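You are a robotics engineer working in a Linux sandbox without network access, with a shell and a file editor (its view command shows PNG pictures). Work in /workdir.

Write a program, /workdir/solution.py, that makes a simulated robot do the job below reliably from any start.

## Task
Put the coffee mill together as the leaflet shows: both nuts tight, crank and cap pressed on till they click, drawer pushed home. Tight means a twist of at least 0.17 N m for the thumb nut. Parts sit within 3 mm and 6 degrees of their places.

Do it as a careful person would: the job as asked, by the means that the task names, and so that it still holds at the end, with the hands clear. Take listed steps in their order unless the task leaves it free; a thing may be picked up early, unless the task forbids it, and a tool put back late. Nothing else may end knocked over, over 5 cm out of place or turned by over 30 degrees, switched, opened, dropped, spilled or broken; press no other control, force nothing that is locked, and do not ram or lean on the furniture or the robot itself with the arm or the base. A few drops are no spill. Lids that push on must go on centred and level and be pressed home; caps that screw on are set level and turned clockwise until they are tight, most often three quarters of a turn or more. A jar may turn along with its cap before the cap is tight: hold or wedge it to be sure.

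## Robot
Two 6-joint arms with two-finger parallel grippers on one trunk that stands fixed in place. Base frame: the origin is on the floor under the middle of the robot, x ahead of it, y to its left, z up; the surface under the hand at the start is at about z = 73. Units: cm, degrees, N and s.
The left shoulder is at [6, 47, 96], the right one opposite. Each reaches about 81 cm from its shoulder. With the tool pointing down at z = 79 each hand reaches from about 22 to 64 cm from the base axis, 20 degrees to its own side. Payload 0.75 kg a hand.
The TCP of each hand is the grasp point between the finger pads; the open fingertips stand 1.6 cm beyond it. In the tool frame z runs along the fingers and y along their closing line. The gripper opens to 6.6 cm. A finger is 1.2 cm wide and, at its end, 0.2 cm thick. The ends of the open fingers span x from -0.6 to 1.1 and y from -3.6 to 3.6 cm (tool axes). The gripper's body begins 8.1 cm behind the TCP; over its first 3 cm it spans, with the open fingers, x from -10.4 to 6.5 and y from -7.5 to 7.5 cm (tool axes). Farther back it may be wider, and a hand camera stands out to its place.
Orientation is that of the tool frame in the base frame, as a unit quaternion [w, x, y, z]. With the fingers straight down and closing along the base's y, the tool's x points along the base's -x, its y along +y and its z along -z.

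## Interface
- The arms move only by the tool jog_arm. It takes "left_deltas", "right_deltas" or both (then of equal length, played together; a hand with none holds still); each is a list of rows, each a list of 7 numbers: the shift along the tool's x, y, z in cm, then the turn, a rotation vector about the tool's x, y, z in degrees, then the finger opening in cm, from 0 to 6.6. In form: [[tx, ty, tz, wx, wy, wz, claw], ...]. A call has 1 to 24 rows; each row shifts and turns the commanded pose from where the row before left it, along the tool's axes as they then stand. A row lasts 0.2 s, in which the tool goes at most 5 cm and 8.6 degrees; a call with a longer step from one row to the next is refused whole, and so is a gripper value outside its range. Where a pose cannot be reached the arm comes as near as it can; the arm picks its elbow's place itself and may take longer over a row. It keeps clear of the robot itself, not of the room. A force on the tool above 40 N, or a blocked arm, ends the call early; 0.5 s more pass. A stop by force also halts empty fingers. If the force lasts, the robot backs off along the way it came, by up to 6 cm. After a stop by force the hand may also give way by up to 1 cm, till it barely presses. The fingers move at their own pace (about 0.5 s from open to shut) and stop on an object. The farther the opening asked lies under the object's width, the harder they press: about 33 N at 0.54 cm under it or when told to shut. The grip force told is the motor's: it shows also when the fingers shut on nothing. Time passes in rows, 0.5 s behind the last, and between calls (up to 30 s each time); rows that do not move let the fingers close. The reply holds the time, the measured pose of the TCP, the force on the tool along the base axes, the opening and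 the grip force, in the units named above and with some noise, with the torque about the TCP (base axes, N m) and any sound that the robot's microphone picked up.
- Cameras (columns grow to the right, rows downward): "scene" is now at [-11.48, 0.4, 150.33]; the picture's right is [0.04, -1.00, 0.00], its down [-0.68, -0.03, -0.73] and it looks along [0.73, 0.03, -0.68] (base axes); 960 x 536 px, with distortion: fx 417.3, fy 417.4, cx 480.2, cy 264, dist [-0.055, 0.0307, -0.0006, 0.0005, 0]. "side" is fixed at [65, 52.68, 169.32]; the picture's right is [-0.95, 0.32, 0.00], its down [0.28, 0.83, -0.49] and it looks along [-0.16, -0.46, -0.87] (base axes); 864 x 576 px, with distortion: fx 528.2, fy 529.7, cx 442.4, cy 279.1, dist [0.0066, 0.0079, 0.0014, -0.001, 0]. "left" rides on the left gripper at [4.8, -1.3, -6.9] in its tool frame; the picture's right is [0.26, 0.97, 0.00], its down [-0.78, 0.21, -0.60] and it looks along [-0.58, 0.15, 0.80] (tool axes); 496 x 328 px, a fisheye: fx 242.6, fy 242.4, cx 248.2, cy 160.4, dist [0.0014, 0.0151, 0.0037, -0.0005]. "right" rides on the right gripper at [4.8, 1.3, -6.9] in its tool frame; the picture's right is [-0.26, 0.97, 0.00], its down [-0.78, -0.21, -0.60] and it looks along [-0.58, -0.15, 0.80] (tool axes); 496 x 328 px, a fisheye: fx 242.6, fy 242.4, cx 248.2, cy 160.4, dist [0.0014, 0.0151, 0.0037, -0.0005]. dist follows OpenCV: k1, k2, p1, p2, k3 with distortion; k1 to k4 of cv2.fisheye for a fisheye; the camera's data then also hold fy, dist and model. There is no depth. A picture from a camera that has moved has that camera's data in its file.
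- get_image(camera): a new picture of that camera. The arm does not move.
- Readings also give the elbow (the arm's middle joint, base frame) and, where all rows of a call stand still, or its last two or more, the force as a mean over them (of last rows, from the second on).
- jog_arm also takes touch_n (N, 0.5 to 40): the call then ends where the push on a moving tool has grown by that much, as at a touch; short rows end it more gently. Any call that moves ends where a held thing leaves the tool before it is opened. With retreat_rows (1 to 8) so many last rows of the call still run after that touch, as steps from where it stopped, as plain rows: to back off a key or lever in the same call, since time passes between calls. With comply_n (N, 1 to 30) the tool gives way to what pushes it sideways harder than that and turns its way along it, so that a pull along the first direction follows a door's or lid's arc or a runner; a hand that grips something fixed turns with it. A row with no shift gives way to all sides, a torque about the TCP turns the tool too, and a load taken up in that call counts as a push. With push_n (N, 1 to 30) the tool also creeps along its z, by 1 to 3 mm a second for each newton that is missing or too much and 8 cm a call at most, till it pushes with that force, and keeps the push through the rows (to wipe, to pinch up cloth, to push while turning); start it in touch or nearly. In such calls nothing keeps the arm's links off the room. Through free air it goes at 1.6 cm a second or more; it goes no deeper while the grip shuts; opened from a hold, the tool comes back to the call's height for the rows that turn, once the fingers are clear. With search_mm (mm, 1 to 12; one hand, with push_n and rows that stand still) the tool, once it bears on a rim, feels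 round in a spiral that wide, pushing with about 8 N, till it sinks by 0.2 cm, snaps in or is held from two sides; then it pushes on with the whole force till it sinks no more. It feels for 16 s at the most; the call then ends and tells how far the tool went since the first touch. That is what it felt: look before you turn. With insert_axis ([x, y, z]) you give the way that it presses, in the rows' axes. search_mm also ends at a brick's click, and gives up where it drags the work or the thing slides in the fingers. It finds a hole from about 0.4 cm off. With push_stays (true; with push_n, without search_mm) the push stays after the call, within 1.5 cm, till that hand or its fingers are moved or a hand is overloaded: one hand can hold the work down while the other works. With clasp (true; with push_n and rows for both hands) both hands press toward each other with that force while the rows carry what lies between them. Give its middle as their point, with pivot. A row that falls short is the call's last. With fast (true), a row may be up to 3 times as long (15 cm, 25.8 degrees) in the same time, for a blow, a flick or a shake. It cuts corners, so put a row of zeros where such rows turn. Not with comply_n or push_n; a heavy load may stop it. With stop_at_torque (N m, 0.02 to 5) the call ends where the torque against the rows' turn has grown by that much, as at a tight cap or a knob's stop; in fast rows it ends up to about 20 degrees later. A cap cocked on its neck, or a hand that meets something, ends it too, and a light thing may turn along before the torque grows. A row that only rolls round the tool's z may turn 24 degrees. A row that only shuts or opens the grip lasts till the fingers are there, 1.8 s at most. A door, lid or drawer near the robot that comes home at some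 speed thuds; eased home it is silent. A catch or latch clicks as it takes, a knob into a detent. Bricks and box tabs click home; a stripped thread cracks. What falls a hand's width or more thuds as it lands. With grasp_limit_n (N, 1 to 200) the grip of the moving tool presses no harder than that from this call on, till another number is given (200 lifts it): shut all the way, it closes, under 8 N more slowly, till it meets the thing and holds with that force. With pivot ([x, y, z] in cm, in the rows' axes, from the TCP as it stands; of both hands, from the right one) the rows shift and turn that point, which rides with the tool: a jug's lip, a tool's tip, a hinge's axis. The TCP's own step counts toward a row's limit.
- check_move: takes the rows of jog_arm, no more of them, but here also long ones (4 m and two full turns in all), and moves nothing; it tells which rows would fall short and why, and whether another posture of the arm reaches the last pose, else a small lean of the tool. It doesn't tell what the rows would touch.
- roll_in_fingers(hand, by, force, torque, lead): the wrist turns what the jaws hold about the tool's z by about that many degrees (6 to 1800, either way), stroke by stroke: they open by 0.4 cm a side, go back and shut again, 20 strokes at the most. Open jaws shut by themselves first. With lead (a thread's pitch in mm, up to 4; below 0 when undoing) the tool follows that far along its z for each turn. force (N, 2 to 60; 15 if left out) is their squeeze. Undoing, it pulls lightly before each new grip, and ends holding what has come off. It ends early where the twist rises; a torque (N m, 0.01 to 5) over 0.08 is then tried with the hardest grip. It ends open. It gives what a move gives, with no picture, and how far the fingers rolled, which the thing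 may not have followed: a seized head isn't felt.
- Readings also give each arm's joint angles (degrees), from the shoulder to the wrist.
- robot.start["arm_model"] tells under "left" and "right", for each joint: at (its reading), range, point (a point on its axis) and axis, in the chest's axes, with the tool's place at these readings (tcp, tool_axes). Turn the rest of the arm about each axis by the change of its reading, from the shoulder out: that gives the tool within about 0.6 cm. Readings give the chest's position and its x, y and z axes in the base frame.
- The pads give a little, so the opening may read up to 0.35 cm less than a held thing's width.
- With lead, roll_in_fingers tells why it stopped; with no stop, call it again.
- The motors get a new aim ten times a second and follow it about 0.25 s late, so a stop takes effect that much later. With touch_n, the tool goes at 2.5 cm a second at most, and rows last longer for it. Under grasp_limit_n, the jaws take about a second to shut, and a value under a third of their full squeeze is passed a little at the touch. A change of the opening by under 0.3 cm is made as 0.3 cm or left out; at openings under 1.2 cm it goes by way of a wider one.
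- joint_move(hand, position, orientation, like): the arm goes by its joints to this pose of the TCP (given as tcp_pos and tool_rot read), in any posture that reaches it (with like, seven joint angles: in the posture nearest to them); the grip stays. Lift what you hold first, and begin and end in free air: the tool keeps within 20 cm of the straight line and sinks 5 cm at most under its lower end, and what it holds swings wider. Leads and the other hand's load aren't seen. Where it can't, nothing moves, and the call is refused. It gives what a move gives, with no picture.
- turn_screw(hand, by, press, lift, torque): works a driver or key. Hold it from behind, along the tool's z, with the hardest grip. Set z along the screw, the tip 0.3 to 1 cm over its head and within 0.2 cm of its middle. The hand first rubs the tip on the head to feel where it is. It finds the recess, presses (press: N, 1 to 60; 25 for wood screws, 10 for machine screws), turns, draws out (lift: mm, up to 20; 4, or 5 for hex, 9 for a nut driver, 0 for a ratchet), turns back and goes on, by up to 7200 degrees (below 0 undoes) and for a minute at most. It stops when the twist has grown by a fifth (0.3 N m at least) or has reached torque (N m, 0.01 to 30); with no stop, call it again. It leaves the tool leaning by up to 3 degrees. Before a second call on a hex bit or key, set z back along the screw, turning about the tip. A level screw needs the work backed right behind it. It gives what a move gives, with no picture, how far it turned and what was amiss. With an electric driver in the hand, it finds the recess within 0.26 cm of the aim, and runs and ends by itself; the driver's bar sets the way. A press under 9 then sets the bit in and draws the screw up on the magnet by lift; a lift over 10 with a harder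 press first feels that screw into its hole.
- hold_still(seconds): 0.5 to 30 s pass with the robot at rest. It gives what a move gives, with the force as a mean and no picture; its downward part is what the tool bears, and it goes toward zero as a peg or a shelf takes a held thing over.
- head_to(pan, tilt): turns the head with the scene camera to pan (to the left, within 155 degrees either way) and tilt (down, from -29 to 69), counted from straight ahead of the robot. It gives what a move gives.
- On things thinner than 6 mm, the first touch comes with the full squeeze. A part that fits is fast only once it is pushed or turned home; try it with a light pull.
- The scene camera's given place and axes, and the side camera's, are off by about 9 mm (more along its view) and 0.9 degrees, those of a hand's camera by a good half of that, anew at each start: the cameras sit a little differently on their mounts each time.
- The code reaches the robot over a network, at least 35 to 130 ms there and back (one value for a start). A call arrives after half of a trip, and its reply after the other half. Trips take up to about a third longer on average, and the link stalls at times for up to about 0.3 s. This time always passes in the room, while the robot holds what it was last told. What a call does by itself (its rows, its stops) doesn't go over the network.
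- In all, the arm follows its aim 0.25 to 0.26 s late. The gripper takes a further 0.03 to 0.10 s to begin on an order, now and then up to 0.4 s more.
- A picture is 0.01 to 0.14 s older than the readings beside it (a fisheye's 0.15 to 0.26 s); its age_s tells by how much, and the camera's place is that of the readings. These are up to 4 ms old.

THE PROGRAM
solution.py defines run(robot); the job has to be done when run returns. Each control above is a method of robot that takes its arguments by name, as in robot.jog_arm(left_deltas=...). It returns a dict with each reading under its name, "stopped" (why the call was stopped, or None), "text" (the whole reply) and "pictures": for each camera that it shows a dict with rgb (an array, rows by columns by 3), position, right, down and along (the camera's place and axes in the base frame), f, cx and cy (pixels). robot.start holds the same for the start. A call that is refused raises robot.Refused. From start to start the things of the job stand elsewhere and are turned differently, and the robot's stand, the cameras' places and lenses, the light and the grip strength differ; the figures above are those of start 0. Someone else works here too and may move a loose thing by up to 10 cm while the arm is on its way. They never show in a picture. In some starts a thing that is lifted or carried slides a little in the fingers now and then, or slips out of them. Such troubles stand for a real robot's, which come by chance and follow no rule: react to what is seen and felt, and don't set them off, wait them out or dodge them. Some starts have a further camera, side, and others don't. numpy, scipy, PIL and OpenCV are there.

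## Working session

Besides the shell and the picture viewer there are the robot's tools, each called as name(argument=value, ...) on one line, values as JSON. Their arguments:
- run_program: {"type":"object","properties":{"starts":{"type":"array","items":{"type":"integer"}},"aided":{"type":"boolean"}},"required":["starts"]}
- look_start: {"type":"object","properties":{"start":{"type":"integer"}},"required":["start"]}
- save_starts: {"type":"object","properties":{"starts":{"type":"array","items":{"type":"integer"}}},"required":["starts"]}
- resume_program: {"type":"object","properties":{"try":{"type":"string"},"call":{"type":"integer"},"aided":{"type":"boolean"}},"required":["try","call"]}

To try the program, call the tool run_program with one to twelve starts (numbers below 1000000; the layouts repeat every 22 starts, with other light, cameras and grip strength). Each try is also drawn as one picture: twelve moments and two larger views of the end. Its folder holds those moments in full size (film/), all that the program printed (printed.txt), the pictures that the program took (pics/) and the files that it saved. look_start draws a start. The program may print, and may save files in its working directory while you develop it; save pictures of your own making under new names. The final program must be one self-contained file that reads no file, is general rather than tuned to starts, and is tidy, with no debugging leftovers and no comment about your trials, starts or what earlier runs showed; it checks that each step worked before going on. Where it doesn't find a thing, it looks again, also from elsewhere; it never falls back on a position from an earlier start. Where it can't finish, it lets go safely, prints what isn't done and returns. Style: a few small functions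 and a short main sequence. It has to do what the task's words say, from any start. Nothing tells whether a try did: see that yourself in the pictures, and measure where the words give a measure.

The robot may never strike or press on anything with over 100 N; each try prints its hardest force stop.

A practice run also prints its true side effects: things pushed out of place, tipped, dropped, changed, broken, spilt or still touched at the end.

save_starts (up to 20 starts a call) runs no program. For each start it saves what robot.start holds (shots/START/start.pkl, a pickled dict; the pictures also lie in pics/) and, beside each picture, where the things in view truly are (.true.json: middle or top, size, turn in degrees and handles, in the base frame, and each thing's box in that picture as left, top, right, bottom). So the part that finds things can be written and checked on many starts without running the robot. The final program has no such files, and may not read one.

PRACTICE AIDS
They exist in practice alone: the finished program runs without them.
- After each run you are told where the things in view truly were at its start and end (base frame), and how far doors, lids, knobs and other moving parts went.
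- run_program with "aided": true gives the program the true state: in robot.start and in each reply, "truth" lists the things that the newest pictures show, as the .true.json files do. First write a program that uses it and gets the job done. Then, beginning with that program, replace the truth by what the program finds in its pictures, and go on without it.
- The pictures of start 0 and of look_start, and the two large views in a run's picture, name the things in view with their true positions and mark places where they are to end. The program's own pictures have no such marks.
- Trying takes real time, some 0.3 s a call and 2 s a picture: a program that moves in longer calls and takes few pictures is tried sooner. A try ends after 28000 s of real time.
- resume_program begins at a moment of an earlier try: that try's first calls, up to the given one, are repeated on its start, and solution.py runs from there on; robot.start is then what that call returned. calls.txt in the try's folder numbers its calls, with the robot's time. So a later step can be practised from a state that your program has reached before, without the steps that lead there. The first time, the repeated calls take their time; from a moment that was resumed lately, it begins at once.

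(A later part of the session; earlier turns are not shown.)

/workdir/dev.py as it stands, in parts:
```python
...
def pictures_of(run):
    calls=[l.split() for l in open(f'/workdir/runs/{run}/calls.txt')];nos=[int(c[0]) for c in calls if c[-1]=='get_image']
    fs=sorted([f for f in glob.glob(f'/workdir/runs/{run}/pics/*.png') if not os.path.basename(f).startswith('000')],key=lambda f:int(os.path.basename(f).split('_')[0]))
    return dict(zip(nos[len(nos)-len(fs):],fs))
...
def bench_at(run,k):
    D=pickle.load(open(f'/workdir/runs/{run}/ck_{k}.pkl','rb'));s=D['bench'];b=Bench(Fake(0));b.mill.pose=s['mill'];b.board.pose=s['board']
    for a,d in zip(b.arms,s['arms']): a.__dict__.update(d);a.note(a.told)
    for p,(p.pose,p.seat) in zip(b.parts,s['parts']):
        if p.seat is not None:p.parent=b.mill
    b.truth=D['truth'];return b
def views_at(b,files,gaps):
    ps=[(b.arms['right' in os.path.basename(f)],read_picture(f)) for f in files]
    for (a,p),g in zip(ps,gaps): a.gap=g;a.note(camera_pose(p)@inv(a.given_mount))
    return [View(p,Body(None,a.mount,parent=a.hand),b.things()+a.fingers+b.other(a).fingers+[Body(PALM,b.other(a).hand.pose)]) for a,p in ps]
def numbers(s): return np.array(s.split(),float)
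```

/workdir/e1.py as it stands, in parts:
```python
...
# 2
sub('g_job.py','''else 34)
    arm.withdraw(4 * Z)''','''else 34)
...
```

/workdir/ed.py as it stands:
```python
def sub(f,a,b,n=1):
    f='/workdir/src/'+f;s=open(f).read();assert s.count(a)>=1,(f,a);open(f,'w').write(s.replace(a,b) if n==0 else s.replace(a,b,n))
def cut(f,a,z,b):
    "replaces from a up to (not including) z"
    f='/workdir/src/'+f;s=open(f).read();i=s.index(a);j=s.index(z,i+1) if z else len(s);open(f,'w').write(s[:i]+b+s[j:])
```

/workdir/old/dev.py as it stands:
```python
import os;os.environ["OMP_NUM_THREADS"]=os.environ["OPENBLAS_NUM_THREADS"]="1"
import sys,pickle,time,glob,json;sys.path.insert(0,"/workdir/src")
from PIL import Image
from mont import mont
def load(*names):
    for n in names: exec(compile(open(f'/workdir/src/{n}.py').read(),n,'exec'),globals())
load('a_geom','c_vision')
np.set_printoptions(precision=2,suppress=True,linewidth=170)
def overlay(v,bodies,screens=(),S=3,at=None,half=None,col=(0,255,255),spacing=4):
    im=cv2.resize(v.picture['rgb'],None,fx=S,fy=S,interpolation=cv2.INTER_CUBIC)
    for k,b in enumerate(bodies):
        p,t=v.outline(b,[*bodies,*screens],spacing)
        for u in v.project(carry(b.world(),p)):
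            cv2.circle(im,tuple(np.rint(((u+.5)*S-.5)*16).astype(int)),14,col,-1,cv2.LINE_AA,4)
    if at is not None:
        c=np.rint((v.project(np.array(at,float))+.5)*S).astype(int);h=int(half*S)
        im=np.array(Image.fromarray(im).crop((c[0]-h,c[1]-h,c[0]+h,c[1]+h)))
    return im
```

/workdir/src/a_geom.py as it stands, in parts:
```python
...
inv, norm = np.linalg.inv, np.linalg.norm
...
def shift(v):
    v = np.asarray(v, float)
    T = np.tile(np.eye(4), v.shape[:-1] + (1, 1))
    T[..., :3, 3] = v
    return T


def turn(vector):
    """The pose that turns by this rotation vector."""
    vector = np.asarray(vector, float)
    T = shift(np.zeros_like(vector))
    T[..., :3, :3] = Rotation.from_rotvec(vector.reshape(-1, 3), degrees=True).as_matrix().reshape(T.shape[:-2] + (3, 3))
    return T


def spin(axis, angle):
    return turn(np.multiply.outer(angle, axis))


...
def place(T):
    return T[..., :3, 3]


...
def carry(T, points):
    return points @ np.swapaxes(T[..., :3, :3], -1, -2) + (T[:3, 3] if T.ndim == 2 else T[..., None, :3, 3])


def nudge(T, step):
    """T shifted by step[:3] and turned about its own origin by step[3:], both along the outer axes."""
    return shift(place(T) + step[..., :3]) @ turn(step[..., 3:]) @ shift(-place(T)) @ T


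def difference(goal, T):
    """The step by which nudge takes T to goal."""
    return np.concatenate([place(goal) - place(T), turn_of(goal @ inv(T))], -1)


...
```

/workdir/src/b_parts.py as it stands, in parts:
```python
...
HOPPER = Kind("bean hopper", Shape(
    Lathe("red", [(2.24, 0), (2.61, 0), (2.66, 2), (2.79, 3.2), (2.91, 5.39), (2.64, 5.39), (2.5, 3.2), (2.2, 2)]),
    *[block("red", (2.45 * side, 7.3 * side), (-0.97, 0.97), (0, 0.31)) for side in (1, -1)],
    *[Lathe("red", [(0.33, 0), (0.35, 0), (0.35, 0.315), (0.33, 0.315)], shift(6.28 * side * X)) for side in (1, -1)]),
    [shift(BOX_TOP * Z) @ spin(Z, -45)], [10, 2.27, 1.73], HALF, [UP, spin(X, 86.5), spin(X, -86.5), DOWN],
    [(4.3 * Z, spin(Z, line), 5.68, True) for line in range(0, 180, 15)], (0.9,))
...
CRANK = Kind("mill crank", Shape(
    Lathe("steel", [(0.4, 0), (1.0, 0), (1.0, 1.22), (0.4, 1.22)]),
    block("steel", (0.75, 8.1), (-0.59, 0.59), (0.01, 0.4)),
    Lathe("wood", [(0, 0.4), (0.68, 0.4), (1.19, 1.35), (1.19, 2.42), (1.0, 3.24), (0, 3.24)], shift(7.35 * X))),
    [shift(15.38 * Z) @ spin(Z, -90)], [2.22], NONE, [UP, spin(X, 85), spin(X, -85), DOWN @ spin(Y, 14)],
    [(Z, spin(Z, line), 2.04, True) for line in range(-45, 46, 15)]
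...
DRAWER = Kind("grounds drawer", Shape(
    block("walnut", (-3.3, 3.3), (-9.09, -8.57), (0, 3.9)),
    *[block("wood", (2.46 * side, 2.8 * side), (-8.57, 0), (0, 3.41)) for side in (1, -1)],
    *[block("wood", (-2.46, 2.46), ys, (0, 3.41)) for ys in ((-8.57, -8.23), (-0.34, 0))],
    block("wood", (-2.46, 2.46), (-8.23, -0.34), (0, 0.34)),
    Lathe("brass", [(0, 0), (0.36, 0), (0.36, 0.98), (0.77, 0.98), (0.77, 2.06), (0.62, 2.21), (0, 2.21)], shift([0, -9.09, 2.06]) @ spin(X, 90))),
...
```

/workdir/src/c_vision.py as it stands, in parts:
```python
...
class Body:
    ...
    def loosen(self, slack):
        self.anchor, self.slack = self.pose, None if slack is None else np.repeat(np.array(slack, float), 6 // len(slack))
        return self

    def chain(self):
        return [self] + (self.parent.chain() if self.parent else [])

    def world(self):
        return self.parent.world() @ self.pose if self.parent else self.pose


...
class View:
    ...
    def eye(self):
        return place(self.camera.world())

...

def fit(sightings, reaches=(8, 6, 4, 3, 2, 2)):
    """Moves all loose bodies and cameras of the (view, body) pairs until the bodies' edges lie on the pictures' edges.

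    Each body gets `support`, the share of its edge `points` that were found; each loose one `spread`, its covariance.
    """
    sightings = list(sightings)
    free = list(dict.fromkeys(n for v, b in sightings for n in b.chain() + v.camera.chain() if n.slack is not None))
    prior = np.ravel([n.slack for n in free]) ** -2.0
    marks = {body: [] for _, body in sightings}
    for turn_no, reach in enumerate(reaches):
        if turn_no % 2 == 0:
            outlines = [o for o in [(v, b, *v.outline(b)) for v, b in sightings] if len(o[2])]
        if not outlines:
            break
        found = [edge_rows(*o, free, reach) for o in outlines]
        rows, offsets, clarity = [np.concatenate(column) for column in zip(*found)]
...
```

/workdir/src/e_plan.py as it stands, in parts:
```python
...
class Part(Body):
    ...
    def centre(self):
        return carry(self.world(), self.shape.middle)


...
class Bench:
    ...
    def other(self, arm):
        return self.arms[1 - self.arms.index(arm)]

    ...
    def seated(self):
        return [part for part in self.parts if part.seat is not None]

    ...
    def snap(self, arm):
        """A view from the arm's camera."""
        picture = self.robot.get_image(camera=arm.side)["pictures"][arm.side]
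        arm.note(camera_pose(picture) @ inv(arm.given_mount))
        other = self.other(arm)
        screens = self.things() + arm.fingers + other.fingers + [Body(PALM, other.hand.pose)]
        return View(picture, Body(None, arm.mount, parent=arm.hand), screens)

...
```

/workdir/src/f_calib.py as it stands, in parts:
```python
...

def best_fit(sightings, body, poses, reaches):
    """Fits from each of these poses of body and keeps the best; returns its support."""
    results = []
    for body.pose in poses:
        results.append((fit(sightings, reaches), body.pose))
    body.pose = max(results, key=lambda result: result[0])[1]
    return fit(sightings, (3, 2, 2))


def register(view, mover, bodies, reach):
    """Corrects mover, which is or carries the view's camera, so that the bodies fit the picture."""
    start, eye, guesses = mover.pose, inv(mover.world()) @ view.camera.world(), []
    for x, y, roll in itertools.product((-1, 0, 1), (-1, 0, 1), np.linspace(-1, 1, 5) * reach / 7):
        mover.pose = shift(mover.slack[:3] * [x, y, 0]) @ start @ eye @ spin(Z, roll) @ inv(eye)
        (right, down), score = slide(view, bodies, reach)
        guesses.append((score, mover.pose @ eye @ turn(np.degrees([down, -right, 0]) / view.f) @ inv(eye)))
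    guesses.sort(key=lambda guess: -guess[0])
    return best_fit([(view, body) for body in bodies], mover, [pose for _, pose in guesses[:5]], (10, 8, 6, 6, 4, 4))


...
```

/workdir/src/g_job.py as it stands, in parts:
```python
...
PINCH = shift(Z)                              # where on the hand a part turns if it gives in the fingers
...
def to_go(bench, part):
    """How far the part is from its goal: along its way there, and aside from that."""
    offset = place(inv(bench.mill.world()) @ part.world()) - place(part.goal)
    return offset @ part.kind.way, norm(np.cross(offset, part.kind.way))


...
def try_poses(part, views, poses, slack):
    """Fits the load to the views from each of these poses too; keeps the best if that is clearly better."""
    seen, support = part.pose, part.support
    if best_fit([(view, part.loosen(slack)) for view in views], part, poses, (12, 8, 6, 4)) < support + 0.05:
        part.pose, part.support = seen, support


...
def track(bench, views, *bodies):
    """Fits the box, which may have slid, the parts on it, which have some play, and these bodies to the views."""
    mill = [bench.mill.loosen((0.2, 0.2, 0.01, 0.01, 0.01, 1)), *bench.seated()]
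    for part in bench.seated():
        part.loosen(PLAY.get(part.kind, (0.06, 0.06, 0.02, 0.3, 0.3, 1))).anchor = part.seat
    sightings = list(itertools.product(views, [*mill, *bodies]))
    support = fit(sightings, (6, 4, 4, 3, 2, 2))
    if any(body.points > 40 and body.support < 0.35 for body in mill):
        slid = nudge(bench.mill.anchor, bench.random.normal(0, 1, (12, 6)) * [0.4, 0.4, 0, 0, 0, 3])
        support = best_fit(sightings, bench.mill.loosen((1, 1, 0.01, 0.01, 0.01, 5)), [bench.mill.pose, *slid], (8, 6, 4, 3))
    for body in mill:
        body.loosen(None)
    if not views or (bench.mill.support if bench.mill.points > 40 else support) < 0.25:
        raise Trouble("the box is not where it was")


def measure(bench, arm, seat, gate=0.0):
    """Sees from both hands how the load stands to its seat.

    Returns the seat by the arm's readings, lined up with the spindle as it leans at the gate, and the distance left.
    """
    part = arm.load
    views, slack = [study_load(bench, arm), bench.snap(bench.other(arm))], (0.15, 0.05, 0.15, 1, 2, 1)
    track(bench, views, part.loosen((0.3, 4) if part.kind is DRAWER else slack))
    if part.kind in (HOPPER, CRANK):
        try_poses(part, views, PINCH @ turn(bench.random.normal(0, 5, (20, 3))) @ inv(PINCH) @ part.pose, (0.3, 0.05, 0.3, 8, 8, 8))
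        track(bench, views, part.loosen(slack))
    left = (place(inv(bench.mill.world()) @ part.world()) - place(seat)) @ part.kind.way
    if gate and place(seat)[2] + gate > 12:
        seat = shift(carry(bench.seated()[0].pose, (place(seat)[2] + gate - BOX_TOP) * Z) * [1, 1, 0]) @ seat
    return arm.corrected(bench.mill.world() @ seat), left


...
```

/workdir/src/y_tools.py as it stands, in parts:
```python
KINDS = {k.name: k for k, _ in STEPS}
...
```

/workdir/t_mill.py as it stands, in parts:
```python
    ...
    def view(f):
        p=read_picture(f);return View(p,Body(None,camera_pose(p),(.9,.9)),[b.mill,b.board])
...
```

```bash
cd /workdir && grep -v "jog\|followed\|stroke\|study" runs/042_start101/log.txt | sed -n '/CHECKPOINT 9/,$p' | sed 's/lean.*mill/mill/' | cut -c1-200 | head -70
```

```text
1248 2963  195 CHECKPOINT 9 call 1248
1248 2963  195 > assemble 
1248 2963  195 > locate 
1251 2966  195   overview mill [0.42 6.31 0.45] sup 0.59 board [55.95 -4.8  74.5 ] true [0.4 6.4 0. ]
1256 2973  197   identify grounds drawer True sup 0.58 like 0.55 [ 43.59 -15.28  74.51] tilt 0.3@83 yaw 68.4 true [ -7.3 -18.9   1.9] tilt 0 yaw 69.0 err [-0.21  0.02  0.07]
1256 2973  197 > fetch 
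1256 2973  197 > pick right grounds drawer tilt 6 az -25 v depth 0.90
1267 2980  198   eased True 4 [ 0.05 -0.   -1.07] left [ 0.01  0.08  0.03 -0.02 -0.03 -0.06]
1268 2981  198 > lift 
1270 2983  198 > set_down 
1279 2990  198   eased False 5 [-0.16  0.   -1.6 ] left [-0.06 -0.18 -0.53 -0.37  0.31  0.  ]
1279 2990  198 > let_go 
1282 2991  198 > locate 
1285 2995  198   overview mill [0.44 6.3  0.47] sup 0.58 board [55.95 -4.8  74.5 ] true [0.4 6.4 0. ]
1290 3001  200   identify grounds drawer True sup 0.56 like 0.62 [28.83 -4.81 73.09] tilt 0.6@51 yaw 149.9 true [-24.7  -1.6   0.4] tilt 0 yaw 151.0 err [-0.08  0.08  0.08]
1290 3002  200 > pick left grounds drawer tilt 25 az -120 ^ depth 0.90
1302 3008  200   eased True 4 [-0.08 -0.06 -0.95] left [-0.06  0.07 -0.08  0.1  -0.03  0.18]
1303 3009  200 > lift 
1305 3010  200 > insert 
1314 3025  202   measure grounds drawer off [ -8.87   0.55   1.28  -0.14 -11.99   6.87] sup 0.36 box 0.49 mill [ 0.38  6.3  -0.08] true [-12.6  -0.1   3.2] tilt 5 yaw -84.0 err [ 0.8  -0.17 -0.23]
1314 3025  202   eased True 0 [-0.34 -0.05 -1.02] left [-0.34 -0.05 -1.02 -0.49 11.97 -0.89]
1316 3026  202   measure grounds drawer off [ -8.86   0.51   1.27  -0.28 -11.97   6.91] sup 0.37 box 0.49 mill [ 0.37  6.3  -0.14] true [-12.6  -0.1   3.2] tilt 5 yaw -84.0 err [ 0.82 -0.21 -0.23]
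1321 3032  202   eased False 5 [ 0.49 -0.02 -1.37] left [ 0.23  0.12 -0.07  0.02  0.62 -0.04]
1326 3038  202   eased True 5 [ 0.1 -1.   0. ] left [ 0.09  0.03  0.02 -0.31 -0.11  0.51]
1329 3040  202   eased False 3 [ 1. -0. -0.] left [ 1.    0.18  0.06 -0.11 -0.33 -0.04]
1331 3042  203   measure grounds drawer off [-8.45 -0.79  0.2   0.5   0.01  5.46] sup 0.40 box 0.48 mill [ 0.36  6.29 -0.05] true [-11.8  -1.2   3.4] tilt 14 yaw -85.0 err [ 0.71 -0.26 -0.31]
1334 3046  203   measure grounds drawer off [-10.21   0.57   0.58   0.52   0.42   5.73] sup 0.38 box 0.51 mill [ 0.48  6.29 -0.17] true [-13.3   0.1   3.7] tilt 13 yaw -84.0 err [ 0.45 -0.27 -0.19]
1339 3048  203   eased True 5 [ 0.99 -0.08 -0.32] left [0.02 0.01 0.04 0.12 0.11 0.12]
1341 3050  203   measure grounds drawer off [-8.82  0.58  0.2  -0.49 -0.17  5.89] sup 0.41 box 0.50 mill [ 0.39  6.27 -0.14] true [-12.1   0.1   3.3] tilt 13 yaw -84.0 err [ 0.62 -0.21 -0.21]
1343 3052  203   eased False 2 [ 0.45 -0.09 -0.3 ] left [ 0.44  0.14 -0.04 -0.04 -0.    0.19]
1349 3058  203   eased True 6 [ 0.1 -1.   0. ] left [ 0.06 -0.03 -0.03 -0.    0.01 -0.02]
1352 3061  203   eased False 3 [ 1. -0. -0.] left [ 0.98  0.35  0.07  0.07 -0.33  0.33]
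1354 3063  204   measure grounds drawer off [-8.64 -1.03 -0.01 -0.83  0.64  5.28] sup 0.42 box 0.47 mill [0.37 6.3  0.  ] true [-11.9  -1.4   3.2] tilt 12 yaw -85.0 err [ 0.64 -0.23 -0.24]
1357 3067  204   measure grounds drawer off [-10.17   0.77   0.55  -0.32   0.28   6.25] sup 0.40 box 0.49 mill [ 0.47  6.28 -0.12] true [-13.1   0.2   3.7] tilt 11 yaw -84.0 err [ 0.28 -0.19 -0.21]
1364 3070  204   eased True 7 [ 0.95 -0.28 -0.3 ] left [-0.08  0.02  0.07 -0.06  0.08  0.02]
1366 3071  205   measure grounds drawer off [-8.73  0.46  0.21  0.17 -0.13  5.94] sup 0.41 box 0.48 mill [ 0.37  6.31 -0.17] true [-12.    0.    3.3] tilt 11 yaw -84.0 err [ 0.61 -0.27 -0.2 ]
1369 3074  205   eased False 3 [ 0.36  0.03 -0.31] left [ 0.52  0.17  0.01  0.02 -0.35 -0.07]
1374 3080  205   eased True 5 [ 0.1 -1.   0. ] left [ 0.1  -0.07  0.   -0.16 -0.11  0.3 ]
1377 3084  205   eased False 3 [ 1. -0. -0.] left [ 0.98  0.27  0.01 -0.03 -0.11  0.21]
1379 3086  205   measure grounds drawer off [-9.03 -0.86 -0.   -0.62  0.54  5.46] sup 0.43 box 0.48 mill [ 0.51  6.33 -0.04] true [-11.9  -1.2   3.1] tilt 11 yaw -85.0 err [ 0.24 -0.29 -0.15]
1382 3090  205   measure grounds drawer off [-9.9   0.68  0.46 -0.31  0.44  6.27] sup 0.42 box 0.49 mill [ 0.49  6.29 -0.16] true [-12.8   0.1   3.6] tilt 10 yaw -84.0 err [ 0.26 -0.2  -0.19]
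1387 3093  205   eased True 5 [ 0.68 -0.18 -0.21] left [ 0.04 -0.05  0.03 -0.04 -0.04  0.19]
1389 3094  206   measure grounds drawer off [-9.12  0.55  0.32 -0.04 -0.18  5.73] sup 0.42 box 0.48 mill [ 0.5   6.28 -0.19] true [-12.1   0.1   3.3] tilt 10 yaw -84.0 err [ 0.31 -0.26 -0.1 ]
1391 3096  206   eased False 2 [ 0.75 -0.06 -0.42] left [ 0.78  0.19 -0.1   0.07 -0.06  0.02]
1397 3103  206   eased True 6 [ 0.1 -1.   0. ] left [ 0.12 -0.07  0.01  0.02 -0.31 -0.16]
1400 3107  206   eased False 3 [ 1. -0. -0.] left [ 0.95  0.41 -0.08  0.06 -0.11  0.34]
1402 3108  206   measure grounds drawer off [-8.88 -0.96  0.02  0.1   0.26  6.11] sup 0.40 box 0.46 mill [ 0.48  6.3  -0.04] true [-12.   -1.4   3.1] tilt 12 yaw -84.0 err [ 0.49 -0.28 -0.16]
1402 3108  206 TROUBLE in insert the drawer would not go in
1402 3108  206 TROUBLE in assemble the drawer would not go in
1402 3108  206 > recover 
1403 3110  206 > lift 
1407 3117  206 > set_down 
1421 3128  207   eased True 9 [-0.16  0.07 -1.68] left [-0.   -0.01 -0.    0.13  0.04 -0.17]
1421 3128  207 > let_go 
1425 3132  207 > assemble 
1425 3132  207 > locate 
1427 3133  207   overview mill [0.41 6.3  0.51] sup 0.56 board [55.96 -4.82 74.5 ] true [0.5 6.4 0. ]
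1432 3139  208   identify grounds drawer True sup 0.60 like 0.62 [29.04 -4.39 73.07] tilt 0.6@-2 yaw 150.1 true [-24.6  -1.3   0.4] tilt 0 yaw 151.0 err [0.03 0.23 0.08]
1432 3139  208 > fetch 
1433 3141  208 > pick left grounds drawer tilt 24 az -121 ^ depth 0.90
1443 3147  208   eased True 4 [-0.18  0.03 -1.05] left [ 0.03 -0.   -0.05  0.02  0.15 -0.01]
1444 3147  208 > lift 
1446 3149  209 > insert 
1455 3161  210   measure grounds drawer off [-10.38   0.74  -0.6   -1.41   6.97   6.4 ] sup 0.58 box 0.51 mill [0.42 6.18 0.04] true [-12.7  -0.1   3.1] tilt 6 yaw -84.0 err [-0.06  0.12 -0.14]
1463 3165  210   eased True 8 [ 1.16 -0.25  0.85] left [-0.04 -0.05  0.04 -0.25  0.11 -0.22]
1465 3167  210   measure grounds drawer off [-9.1   0.49  0.26  0.01  0.09  6.44] sup 0.53 box 0.49 mill [ 0.45  6.18 -0.17] true [-11.7  -0.3   3.2] tilt 1 yaw -84.0 err [-0.05 -0.   -0.05]
1470 3171  211   eased False 5 [ 0.73 -0.01 -0.36] left [ 0.21  0.16  0.03  0.19 -0.11  0.01]
1473 3175  211   eased False 3 [ 0.1 -1.   0. ] left [-0.16 -0.75 -0.01 -0.08 -0.07 -0.15]
1477 3179  211   eased True 4 [ 1. -0. -0.] left [ 0.01 -0.07 -0.02  0.24 -0.08 -0.05]
1479 3181  211   measure grounds drawer off [-7.05  0.14  0.   -0.42  0.14  6.06] sup 0.51 box 0.46 mill [0.41 6.21 0.14] true [-9.8 -0.6  3. ] tilt 1 yaw -84.0 err [ 0.11  0.07 -0.08]
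```

```bash
cd /workdir && grep -v "followed\|stroke" runs/042_start121/log.txt | grep -B7 -A14 "TROUBLE in assemble \(the burr\|the right\)" | grep -v "jog . 1 " | sed 's/lean.*mill/mill/; s/ M \[[^]]*\]//' | cut -c1-190
```

```text
 170  565   83   eased True 4 [-0.1   0.13 -1.24] left [-0.02  0.   -0.02 -0.   -0.17 -0.01]
 171  567   83    jog l 2 claw 0.0  pos [48.06, 29.36, 76.46] F [-4.1, -0.1, 4.0] gap 4.0 31.9 
 171  567   83 > lift 
 172  570   83    jog l 8 claw 0.0  pos [48.03, 29.41, 79.77] F [-2.5, 0.4, 1.6] gap 0.0 23.7 !!['stopped in row 7 (left hand): the held thing left the tool; the commanded pose is now the me
 172  570   83 TROUBLE in pick the burr ring slipped out of the fingers
 172  570   83 TROUBLE in fetch the burr ring slipped out of the fingers
 172  570   83 TROUBLE in assemble the burr ring slipped out of the fingers
 172  570   83 > recover 
 173  571   83    jog l 2 claw 0.0  pos [48.03, 29.41, 79.77] F [-3.5, -0.3, -0.2] gap 0.0 24.0 
 173  571   83 > let_go 
 174  572   83    jog l 2 claw 0.0  pos [48.04, 29.4, 79.78] F [-2.0, 0.3, -0.4] gap 0.0 23.7 
 175  573   83    jog l 2 claw 5.5  pos [48.07, 29.41, 79.78] F [-0.4, 0.1, -0.9] gap 5.47 0.0 
 176  573   83    jog l 2 claw 5.47  pos [48.07, 29.4, 79.78] F [-0.2, -0.4, -0.7] gap 5.47 0.2 
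 177  574   83    jog l 7 claw 5.47  pos [48.29, 31.58, 82.82] F [4.5, -0.2, -6.5] gap 5.47 0.1 
 178  575   83    jog r 2 claw 6.6  pos [33.23, -39.44, 103.88] F [-5.3, -2.5, -2.9] gap 6.59 0.1 
 179  576   83    jog l 11 claw 5.47  pos [45.05, 31.62, 98.81] F [7.0, 0.0, -1.8] gap 5.47 0.1 
 180  578   83    jog l 23 claw 5.47  pos [33.32, 40.29, 103.96] F [8.0, -1.3, 1.0] gap 5.47 0.0 
 180  578   83 > assemble 
 180  578   83 > locate 
 182  581   83   overview mill [-0.   -0.03  0.16] sup 0.68 board [55.65 -4.89 74.38] true [0. 0. 0.]
 182  582   84 > survey 
--
 431  993  146    jog r 2 claw 0.0  pos [55.41, -35.93, 76.94] F [-4.8, -0.2, 1.7] gap 2.34 31.4 
 431  993  146 > lift 
 432  995  146    jog r 8 claw 0.0  pos [55.37, -35.99, 80.86] F [10.6, -0.2, -7.6] gap 2.34 31.9 
 433  995  146   study thumb nut sup 0.65 moved [ 0.   -0.01 -0.03 -0.06 -0.15  0.06] gap 2.34
 433  995  146 > insert 
 434  997  146    jog r 24 claw 0.0  pos [54.49, -33.57, 81.7] F [-0.8, -0.3, -1.3] gap 0.0 25.6 !!['stopped in row 5 (right hand): the held thing left the tool; the commanded pose is now th
 434  997  146 TROUBLE in insert the right arm was stopped in row 5 (right hand): the held thing left the tool
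 434  997  146 TROUBLE in assemble the right arm was stopped in row 5 (right hand): the held thing left the tool
 434  997  146 > recover 
 435  997  146    jog l 2 claw 6.6  pos [33.12, 40.31, 103.66] F [-6.3, 1.6, -3.8] gap 6.55 0.1 
 436  998  146    jog r 2 claw 0.0  pos [54.49, -33.58, 81.7] F [-0.3, 0.6, 0.0] gap 0.0 25.8 
 436  998  146 > let_go 
 437  998  146    jog r 2 claw 0.0  pos [54.48, -33.59, 81.69] F [-4.0, -0.7, 0.0] gap 0.0 25.2 
 438  998  146    jog r 2 claw 3.8  pos [54.53, -33.53, 81.75] F [0.2, 0.5, 1.2] gap 3.82 0.0 
 439  999  146    jog r 2 claw 3.82  pos [54.53, -33.53, 81.75] F [0.5, -0.6, 1.0] gap 3.82 0.0 
 440 1000  146    jog r 8 claw 3.82  pos [54.23, -35.05, 85.62] F [10.8, 0.7, -5.3] gap 3.82 0.0 
 441 1002  147    jog r 23 claw 3.82  pos [33.36, -39.43, 104.0] F [8.1, 1.9, 1.7] gap 3.82 0.1 
 441 1002  147 > assemble 
 441 1002  147 > locate 
 443 1004  147   overview mill [ 0.06 -0.01  0.23] sup 0.66 board [55.65 -4.9  74.38] true [0. 0. 0.]
 443 1004  147 > survey 
 444 1005  147    jog l 2 claw 6.6  pos [33.28, 40.24, 103.78] F [-2.1, 0.3, -0.9] gap 6.55 0.1 
--
1445 3039  223    jog r 2 claw 0.0  pos [42.31, -7.13, 77.16] F [3.7, 2.2, 5.0] gap 1.48 31.8 
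1445 3039  223 > lift 
1446 3040  223    jog r 7 claw 0.0  pos [42.26, -7.21, 80.78] F [-0.9, -0.2, -6.5] gap 1.48 32.1 
1447 3041  223   study grounds drawer sup 0.48 moved [ 0.08  0.   -0.21 -0.59  0.4  -0.3 ] gap 1.48
1447 3041  223 > insert 
1448 3043  223    jog r 8 claw 0.0  pos [41.75, -7.74, 91.57] F [1.6, 3.2, 0.3] gap 0.0 25.1 !!['stopped in row 8 (right hand): the held thing left the tool; the commanded pose is now the me
1448 3043  223 TROUBLE in insert the right arm was stopped in row 8 (right hand): the held thing left the tool
1448 3043  223 TROUBLE in assemble the right arm was stopped in row 8 (right hand): the held thing left the tool
1448 3043  223 > recover 
1449 3043  223    jog l 2 claw 6.6  pos [33.16, 40.35, 103.86] F [-5.8, 2.2, -3.4] gap 6.59 0.0 
1450 3043  223    jog r 2 claw 0.0  pos [41.74, -7.74, 91.56] F [2.4, 1.5, 0.8] gap 0.0 24.8 
1450 3043  223 > let_go 
1451 3044  223    jog r 2 claw 0.0  pos [41.74, -7.75, 91.56] F [2.5, 1.4, 0.8] gap 0.0 24.9 
1452 3044  223    jog r 2 claw 2.94  pos [41.73, -7.75, 91.56] F [1.6, 2.3, -0.5] gap 2.92 0.1 
1453 3045  223    jog r 2 claw 2.92  pos [41.73, -7.75, 91.56] F [1.8, 1.4, -0.7] gap 2.92 0.1 
1454 3045  223    jog r 6 claw 2.92  pos [41.22, -8.41, 95.68] F [0.2, 0.2, -5.2] gap 2.92 0.1 
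1455 3046  223    jog r 11 claw 2.92  pos [35.32, -14.22, 112.19] F [5.8, 5.2, 2.7] gap 2.92 0.0 
1456 3048  223    jog r 19 claw 2.92  pos [33.34, -39.22, 103.89] F [8.2, 2.0, 2.1] gap 2.92 0.0 
1456 3048  223 > assemble 
1456 3048  223 > locate 
1458 3049  223   overview mill [-0.41 -0.77 -7.37] sup 0.64 board [55.66 -4.88 74.38] true [-0.3 -0.7 -7. ]
1458 3050  224 > survey 
```

```bash
cd /workdir && cat replay.py; ls runs/042_start101/o_13[01]*; grep "study" runs/042_start101/log.txt | awk '$1>1300 && $1<1345' | cut -c1-150
```

```text
from dev import *
import dev
class Replay:
    "feeds a run's recorded replies and pictures back, whatever is asked"
    Refused=KeyError
    def __init__(s,run):
        s.rows,st=pickle.load(open(f'runs/{run}/rows.pkl','rb'));s.P=pictures_of(run);s.n=0;s.j=0
        s.start=dict(st,pictures={k:read_picture(f'runs/{run}/pics/000_{k}.png') for k in ('left','right')})
        s.kinds=[l.split()[-1] for l in open(f'runs/{run}/calls.txt') if l.split()[0].isdigit()]
    def upto(s,kind):
        while s.kinds[s.n]!=kind:
            s.j+=s.kinds[s.n]=='jog_arm';s.n+=1
        s.n+=1
    def jog_arm(s,**k):
        s.upto('jog_arm');s.j+=1;return s.rows[s.j-1][3]
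    def head_to(s,**k): s.upto('head_to')
    def get_image(s,camera):
        s.upto('get_image');return dict(pictures={camera:read_picture(s.P[s.n])})
runs/042_start101/o_1305_study.jpg
runs/042_start101/o_1313_study.jpg
runs/042_start101/o_1314_measure.jpg
runs/042_start101/o_1316_measure.jpg
1305 3010  200   study grounds drawer sup 0.56 moved [-0.3   0.    0.47 -0.85 -2.74 -0.74] gap 1.45
1313 3023  201   study grounds drawer sup 0.53 moved [ 1.53 -0.04 -0.53 -0.15 14.56 -1.66] gap 1.45
1315 3025  202   study grounds drawer sup 0.53 moved [ 0.02 -0.01 -0.06  0.11  0.01  0.01] gap 1.45
1330 3041  202   study grounds drawer sup 0.55 moved [-0.04  0.01 -0.16  0.2  -0.38  0.16] gap 1.45
1333 3045  203   study grounds drawer sup 0.54 moved [-0.03 -0.   -0.07  0.08 -0.22  0.09] gap 1.45
1340 3049  203   study grounds drawer sup 0.55 moved [ 0.01  0.   -0.02 -0.18  0.01 -0.06] gap 1.45
```

View /workdir/runs/042_start101/o_1314_measure.jpg

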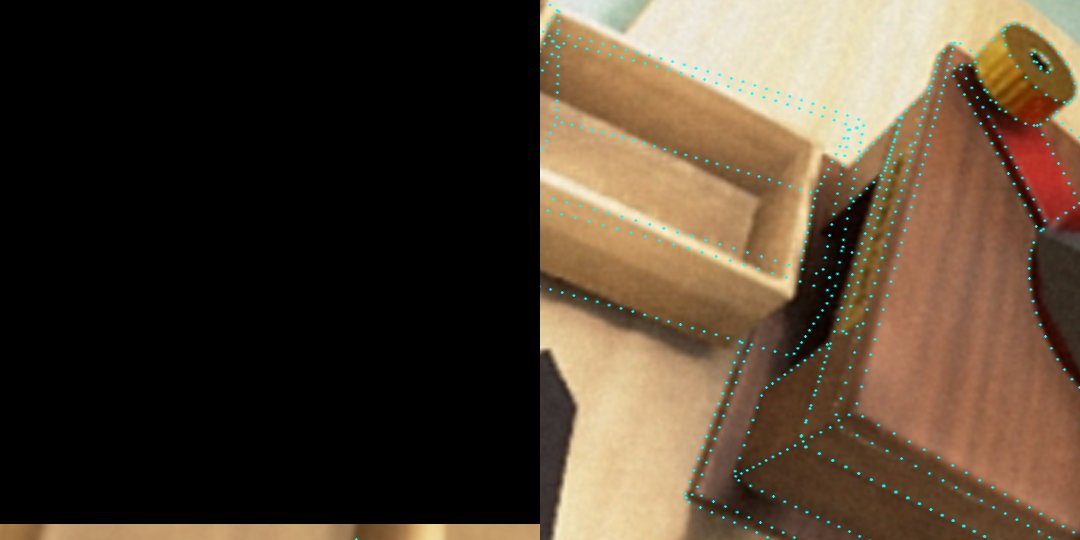

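View /workdir/runs/042_start101/o_1313_study.jpg

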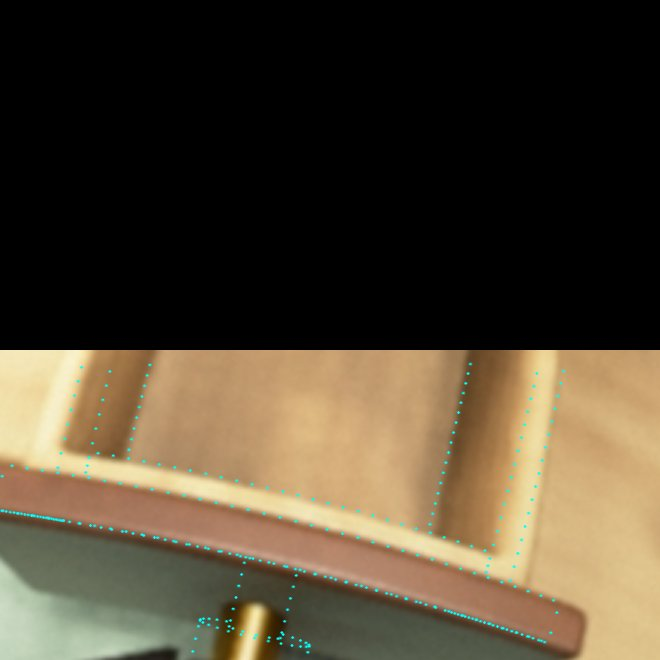

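```bash
cd /workdir && cat > /tmp/e.py <<'EOF'
from ed import *
cut('f_calib.py','def best_fit(','def register(','''def best_fit(sightings, body, poses, reaches):
    """Fits from each of these poses of body and keeps the best; returns its support."""
    free, results = loose_bodies(sightings), []
    start = [node.pose for node in free]
    for pose in poses:
        set_poses([*free, body], [*start, pose])
        results.append((fit(sightings, reaches), [node.pose for node in free]))
    set_poses(free, max(results, key=lambda result: result[0])[1])
    return fit(sightings, (3, 2, 2))


''')
sub('c_vision.py','''def fit(sightings,''','''def loose_bodies(sightings):
    return list(dict.fromkeys(n for view, body in sightings for n in body.chain() + view.camera.chain() if n.slack is not None))


def set_poses(bodies, poses):
    for body, pose in zip(bodies, poses):
        body.pose = pose


def fit(sightings,''')
sub('c_vision.py','''    free = list(dict.fromkeys(n for v, b in sightings for n in b.chain() + v.camera.chain() if n.slack is not None))
''','''    free = loose_bodies(sightings)
''')
sub('g_job.py','body.points > 40 and body.support < 0.35 for body in mill','body.points > 60 and body.support < 0.35 for body in mill')
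cut('g_job.py','    views, slack = [study_load','    left = (place(inv(bench.mill','''    views, slack = [study_load(bench, arm), bench.snap(bench.other(arm))], (0.15, 0.05, 0.15, 1, 2, 1)
    track(bench, views, part.loosen((0.3, 4) if part.kind is DRAWER else slack))
    if part.shape.radius > 4:                 # a big part may have turned in the fingers beyond the reach of one fit
        turns = turn(bench.random.normal(0, (4, 10, 4), (20, 3)))
        try_poses(part, views, PINCH @ turns @ inv(PINCH) @ part.pose, (0.5, 0.05, 0.5, 8, 12, 8))
        track(bench, views, part.loosen(slack))
''')
EOF
python3 /tmp/e.py; cat > t_a.py <<'EOF'
from dev import *
print({k.name:round(k.shape.radius,2) for k in KINDS.values()})
run='042_start101'
P=pictures_of(run)
for call,off,mill in ((1314,'-8.87 0.55 1.28 -0.14 -11.99 6.87',(0.38,6.3,-.08)),(1341,'-8.82  0.58  0.2  -0.49 -0.17  5.89',(0.39,6.27,-.14)),(1382,'-9.9   0.68  0.46 -0.31  0.44  6.27',(.49,6.29,-.16))):
  for seed in range(3):
    b=bench_at(run,9);b.random=np.random.default_rng(seed)
    b.mill.pose=shift([mill[0],mill[1],0])@spin(Z,mill[2])
    arm=b.arms[0];p=b.parts[9]
    v=views_at(b,[P[call-1],P[call]],[1.45,6.6])
    p.pose=inv(arm.hand.pose)@nudge(b.mill.world()@p.goal,numbers(off));p.parent=arm.hand;arm.load=p
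    study_load=lambda b,a:v[0]
    b.snap=lambda a:v[1]
    t=time.time();g,left=measure(b,arm,p.goal)
    print(call,'%.1f'%(time.time()-t),difference(p.world(),b.mill.world()@p.goal),'%.2f'%p.support,carry(inv(b.mill.world()),p.centre()))
EOF
python3 t_a.py
```

```text
{'burr spindle': np.float64(5.14), 'burr ring': np.float64(2.24), 'bean hopper': np.float64(7.84), 'thumb nut': np.float64(1.46), 'hopper lid': np.float64(2.98), 'setting collar': np.float64(1.69), 'mill crank': np.float64(5.04), 'spindle cap': np.float64(1.26), 'grounds drawer': np.float64(6.6)}Traceback (most recent call last):
  File "/workdir/t_a.py", line 14, in <module>
    t=time.time();g,left=measure(b,arm,p.goal)
                         ~~~~~~~^^^^^^^^^^^^^^
  File "/workdir/src/g_job.py", line 226, in measure
    views, slack = [study_load(bench, arm), bench.snap(bench.other(arm))], (0.15, 0.05, 0.15, 1, 2, 1)
                    ~~~~~~~~~~^^^^^^^^^^^^
  File "/workdir/src/g_job.py", line 76, in study_load
    if not is_holding(arm, arm.width):
                           ^^^^^^^^^
AttributeError: 'Arm' object has no attribute 'width'
```

```bash
cd /workdir && python3 - <<'EOF'
from ed import *
sub('g_job.py',"if part.shape.radius > 4:                 # a big part may have turned in the fingers beyond the reach of one fit","if part.kind in (HOPPER, CRANK, DRAWER):  # these may have turned in the fingers by more than one fit can follow")
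EOF
sed -i 's/    study_load=lambda/    import dev;dev.study_load=lambda/' t_a.py; python3 t_a.py
```

```text
{'burr spindle': np.float64(5.14), 'burr ring': np.float64(2.24), 'bean hopper': np.float64(7.84), 'thumb nut': np.float64(1.46), 'hopper lid': np.float64(2.98), 'setting collar': np.float64(1.69), 'mill crank': np.float64(5.04), 'spindle cap': np.float64(1.26), 'grounds drawer': np.float64(6.6)}
1314 1.6 [ -8.84   0.54   1.24  -0.25 -11.95   6.89] 0.37 [-11.77  -0.29   2.93]
1314 1.6 [ -8.84   0.55   1.24  -0.2  -11.92   6.91] 0.37 [-11.77  -0.29   2.93]
1314 1.6 [ -8.84   0.55   1.24  -0.29 -11.96   6.91] 0.37 [-11.77  -0.29   2.93]
1341 1.6 [-8.75  0.29  0.19 -0.75 -0.26  5.94] 0.41 [-11.42  -0.42   3.06]
1341 1.6 [-8.81  0.58  0.2  -0.57 -0.15  5.94] 0.41 [-11.48  -0.12   3.08]
1341 1.6 [-8.75  0.29  0.19 -0.71 -0.27  5.95] 0.42 [-11.41  -0.42   3.06]
1382 1.7 [-10.76   0.87  -0.66  -1.93  11.52   6.3 ] 0.58 [-12.92   0.2    3.33]
1382 1.6 [-10.76   0.87  -0.66  -1.93  11.53   6.29] 0.58 [-12.92   0.2    3.33]
1382 1.6 [-10.76   0.87  -0.66  -1.94  11.53   6.3 ] 0.58 [-12.92   0.2    3.33]
```

```bash
cd /workdir && python3 - <<'EOF'
from ed import *
cut('g_job.py',"        turns = turn(bench.random.normal(0, (4, 10, 4)","        track(bench, views, part.loosen(slack))","""        slips = nudge(PINCH, bench.random.normal(0, (0.4, 0, 0.4, 3, 10, 3), (40, 6))) @ inv(PINCH)
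        try_poses(part, views, slips @ part.pose, (1, 0.05, 1, 8, 15, 8))
""")
EOF
sed -i 's/range(3)/range(6)/' t_a.py; python3 t_a.py
```

```text
{'burr spindle': np.float64(5.14), 'burr ring': np.float64(2.24), 'bean hopper': np.float64(7.84), 'thumb nut': np.float64(1.46), 'hopper lid': np.float64(2.98), 'setting collar': np.float64(1.69), 'mill crank': np.float64(5.04), 'spindle cap': np.float64(1.26), 'grounds drawer': np.float64(6.6)}
1314 2.5 [-10.2    0.64  -0.33  -2.96   4.54   6.65] 0.52 [-12.68  -0.06   3.02]
1314 2.5 [-10.2    0.64  -0.33  -2.95   4.54   6.65] 0.52 [-12.68  -0.06   3.02]
1314 2.6 [-10.2    0.63  -0.31  -2.95   4.52   6.63] 0.52 [-12.69  -0.07   3.03]
1314 2.5 [ -8.84   0.54   1.24  -0.24 -11.94   6.9 ] 0.37 [-11.77  -0.29   2.93]
1314 2.5 [-10.2    0.64  -0.33  -2.96   4.55   6.65] 0.52 [-12.68  -0.06   3.02]
1314 2.5 [-10.2    0.63  -0.32  -2.96   4.52   6.64] 0.52 [-12.69  -0.07   3.03]
1341 2.6 [-10.21   0.62  -1.02  -3.67  13.6    5.92] 0.56 [-12.26   0.07   3.16]
1341 2.5 [-10.21   0.62  -1.02  -3.66  13.6    5.92] 0.56 [-12.26   0.07   3.16]
1341 2.5 [-10.21   0.62  -1.02  -3.65  13.6    5.92] 0.56 [-12.26   0.07   3.16]
1341 2.5 [-8.75  0.28  0.19 -0.76 -0.27  5.95] 0.42 [-11.42  -0.42   3.06]
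1341 2.5 [-10.17   0.58  -0.94  -3.72  12.33   5.51] 0.58 [-12.3    0.08   3.13]
1341 2.6 [-10.21   0.62  -1.02  -3.67  13.59   5.92] 0.56 [-12.26   0.07   3.16]
1382 2.7 [-10.76   0.87  -0.66  -1.96  11.53   6.31] 0.58 [-12.92   0.2    3.33]
1382 2.6 [-10.76   0.87  -0.66  -1.94  11.53   6.29] 0.58 [-12.92   0.2    3.33]
1382 2.6 [-10.76   0.87  -0.66  -1.96  11.54   6.3 ] 0.58 [-12.92   0.2    3.33]
1382 2.6 [-10.76   0.87  -0.67  -1.94  11.54   6.29] 0.58 [-12.92   0.21   3.33]
1382 2.6 [-10.76   0.87  -0.66  -1.96  11.53   6.32] 0.58 [-12.92   0.2    3.33]
1382 2.6 [-10.76   0.87  -0.67  -1.93  11.54   6.29] 0.58 [-12.92   0.21   3.33]
```

```bash
cd /workdir && cat > t_b.py <<'EOF'
from dev import *
for run,ck,call,mill,z in (('042_start121',4,919,(0.06,-0.06,-2.98),.05),('042_start113',3,417,(-0.04,0,0.9),.6),('042_start113',3,568,(.24,.34,-.85),.2),('042_start113',3,642,(.12,.33,-2.04),.1),('042_start108',3,439,(.04,.2,-.46),.57),('041_start80',4,893,(-0.05,-0.03,-2.15),.11),('041_start80',4,984,(-.19,-.24,-3.57),.11)):
  P=pictures_of(run)
  for seed in range(3):
    b=bench_at(run,ck);b.random=np.random.default_rng(seed)
    nut=b.parts[ck];nut.parent=b.mill;nut.pose=nut.seat=shift(z*Z)@nut.goal
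    b.mill.pose=shift([mill[0],mill[1],0])@spin(Z,mill[2])
    v=views_at(b,[P[call]],[3.4])
    t=time.time()
    try: track(b,v)
    except Trouble as e: print(e)
    print(run,call,'%.1f'%(time.time()-t),difference(b.mill.pose,np.eye(4))[[0,1,5]],[(p.points,float('%.2f'%p.support)) for p in [b.mill]+b.seated() if p.points],np.array(to_go(b,nut)))
EOF
python3 t_b.py; grep -A8 "^ 919.*TROUBLE in assemble" runs/042_start121/log.txt | grep -v jog | cut -c1-150;  grep "overview" runs/042_start121/log.txt | awk '$1>919' | head -1
```

```text
042_start121 919 1.3 [-0.26 -0.75 -2.69] [(306, 0.3), (34, 0.67), (220, 0.63), (95, 0.22)] [0.02 0.02]
042_start121 919 1.3 [-0.31 -0.61 -6.36] [(343, 0.54), (34, 0.61), (222, 0.67), (95, 0.23)] [-0.01  0.  ]
042_start121 919 1.3 [-0.36 -0.59 -7.04] [(387, 0.54), (41, 0.17), (226, 0.67), (95, 0.78)] [0.08 0.01]
042_start113 417 0.1 [-0.07  0.04  0.73] [(493, 0.44), (44, 0.35), (188, 0.55), (101, 0.57)] [0.68 0.  ]
042_start113 417 0.1 [-0.07  0.04  0.73] [(493, 0.44), (44, 0.35), (188, 0.55), (101, 0.57)] [0.68 0.  ]
042_start113 417 0.1 [-0.07  0.04  0.73] [(493, 0.44), (44, 0.35), (188, 0.55), (101, 0.57)] [0.68 0.  ]
042_start113 568 0.1 [ 0.15  0.32 -1.63] [(598, 0.47), (44, 0.33), (113, 0.53), (113, 0.59)] [0.15 0.  ]
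042_start113 568 0.1 [ 0.15  0.32 -1.63] [(598, 0.47), (44, 0.33), (113, 0.53), (113, 0.59)] [0.15 0.  ]
042_start113 568 0.1 [ 0.15  0.32 -1.63] [(598, 0.47), (44, 0.33), (113, 0.53), (113, 0.59)] [0.15 0.  ]
042_start113 642 0.1 [ 0.14  0.37 -2.19] [(573, 0.42), (43, 0.34), (109, 0.43), (112, 0.61)] [0.07 0.  ]
042_start113 642 0.1 [ 0.14  0.37 -2.19] [(573, 0.42), (43, 0.34), (109, 0.43), (112, 0.61)] [0.07 0.  ]
042_start113 642 0.1 [ 0.14  0.37 -2.19] [(573, 0.42), (43, 0.34), (109, 0.43), (112, 0.61)] [0.07 0.  ]
042_start108 439 0.1 [ 0.06  0.22 -0.62] [(457, 0.59), (48, 0.33), (120, 0.61), (113, 0.62)] [0.55 0.  ]
042_start108 439 0.1 [ 0.06  0.22 -0.62] [(457, 0.59), (48, 0.33), (120, 0.61), (113, 0.62)] [0.55 0.  ]
042_start108 439 0.1 [ 0.06  0.22 -0.62] [(457, 0.59), (48, 0.33), (120, 0.61), (113, 0.62)] [0.55 0.  ]
041_start80 893 1.3 [-0.13 -0.19 -4.38] [(317, 0.48), (38, 0.6), (255, 0.68), (97, 0.77)] [0.1  0.02]
041_start80 893 1.3 [-0.13 -0.18 -4.37] [(317, 0.49), (38, 0.6), (254, 0.68), (97, 0.76)] [0.09 0.02]
041_start80 893 1.3 [-0.13 -0.19 -4.38] [(317, 0.48), (38, 0.6), (255, 0.68), (97, 0.77)] [0.1  0.02]
041_start80 984 1.3 [-0.41 -0.45 -5.92] [(319, 0.52), (39, 0.57), (226, 0.63), (98, 0.76)] [0.11 0.02]
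041_start80 984 1.4 [-0.41 -0.45 -5.93] [(319, 0.52), (39, 0.58), (228, 0.62), (98, 0.76)] [0.11 0.02]
041_start80 984 1.3 [-0.41 -0.45 -5.93] [(319, 0.52), (39, 0.57), (231, 0.63), (98, 0.76)] [0.12 0.02]
 919 2357  179 TROUBLE in assemble the thumb nut is not on its stud
 919 2357  179 > recover 
 922 2365  179    followed left q [ -37.   48.   60.  -26.   41. -132.] miss [-0.09  0.13 -0.59  0.34  0.51 -0.4 ] [-0.01 -0.12  0.14]
 931 2375  179   overview mill [-0.47 -0.64 -7.16] sup 0.64 board [55.66 -4.86 74.38] true [-0.4 -0.6 -7. ]
```

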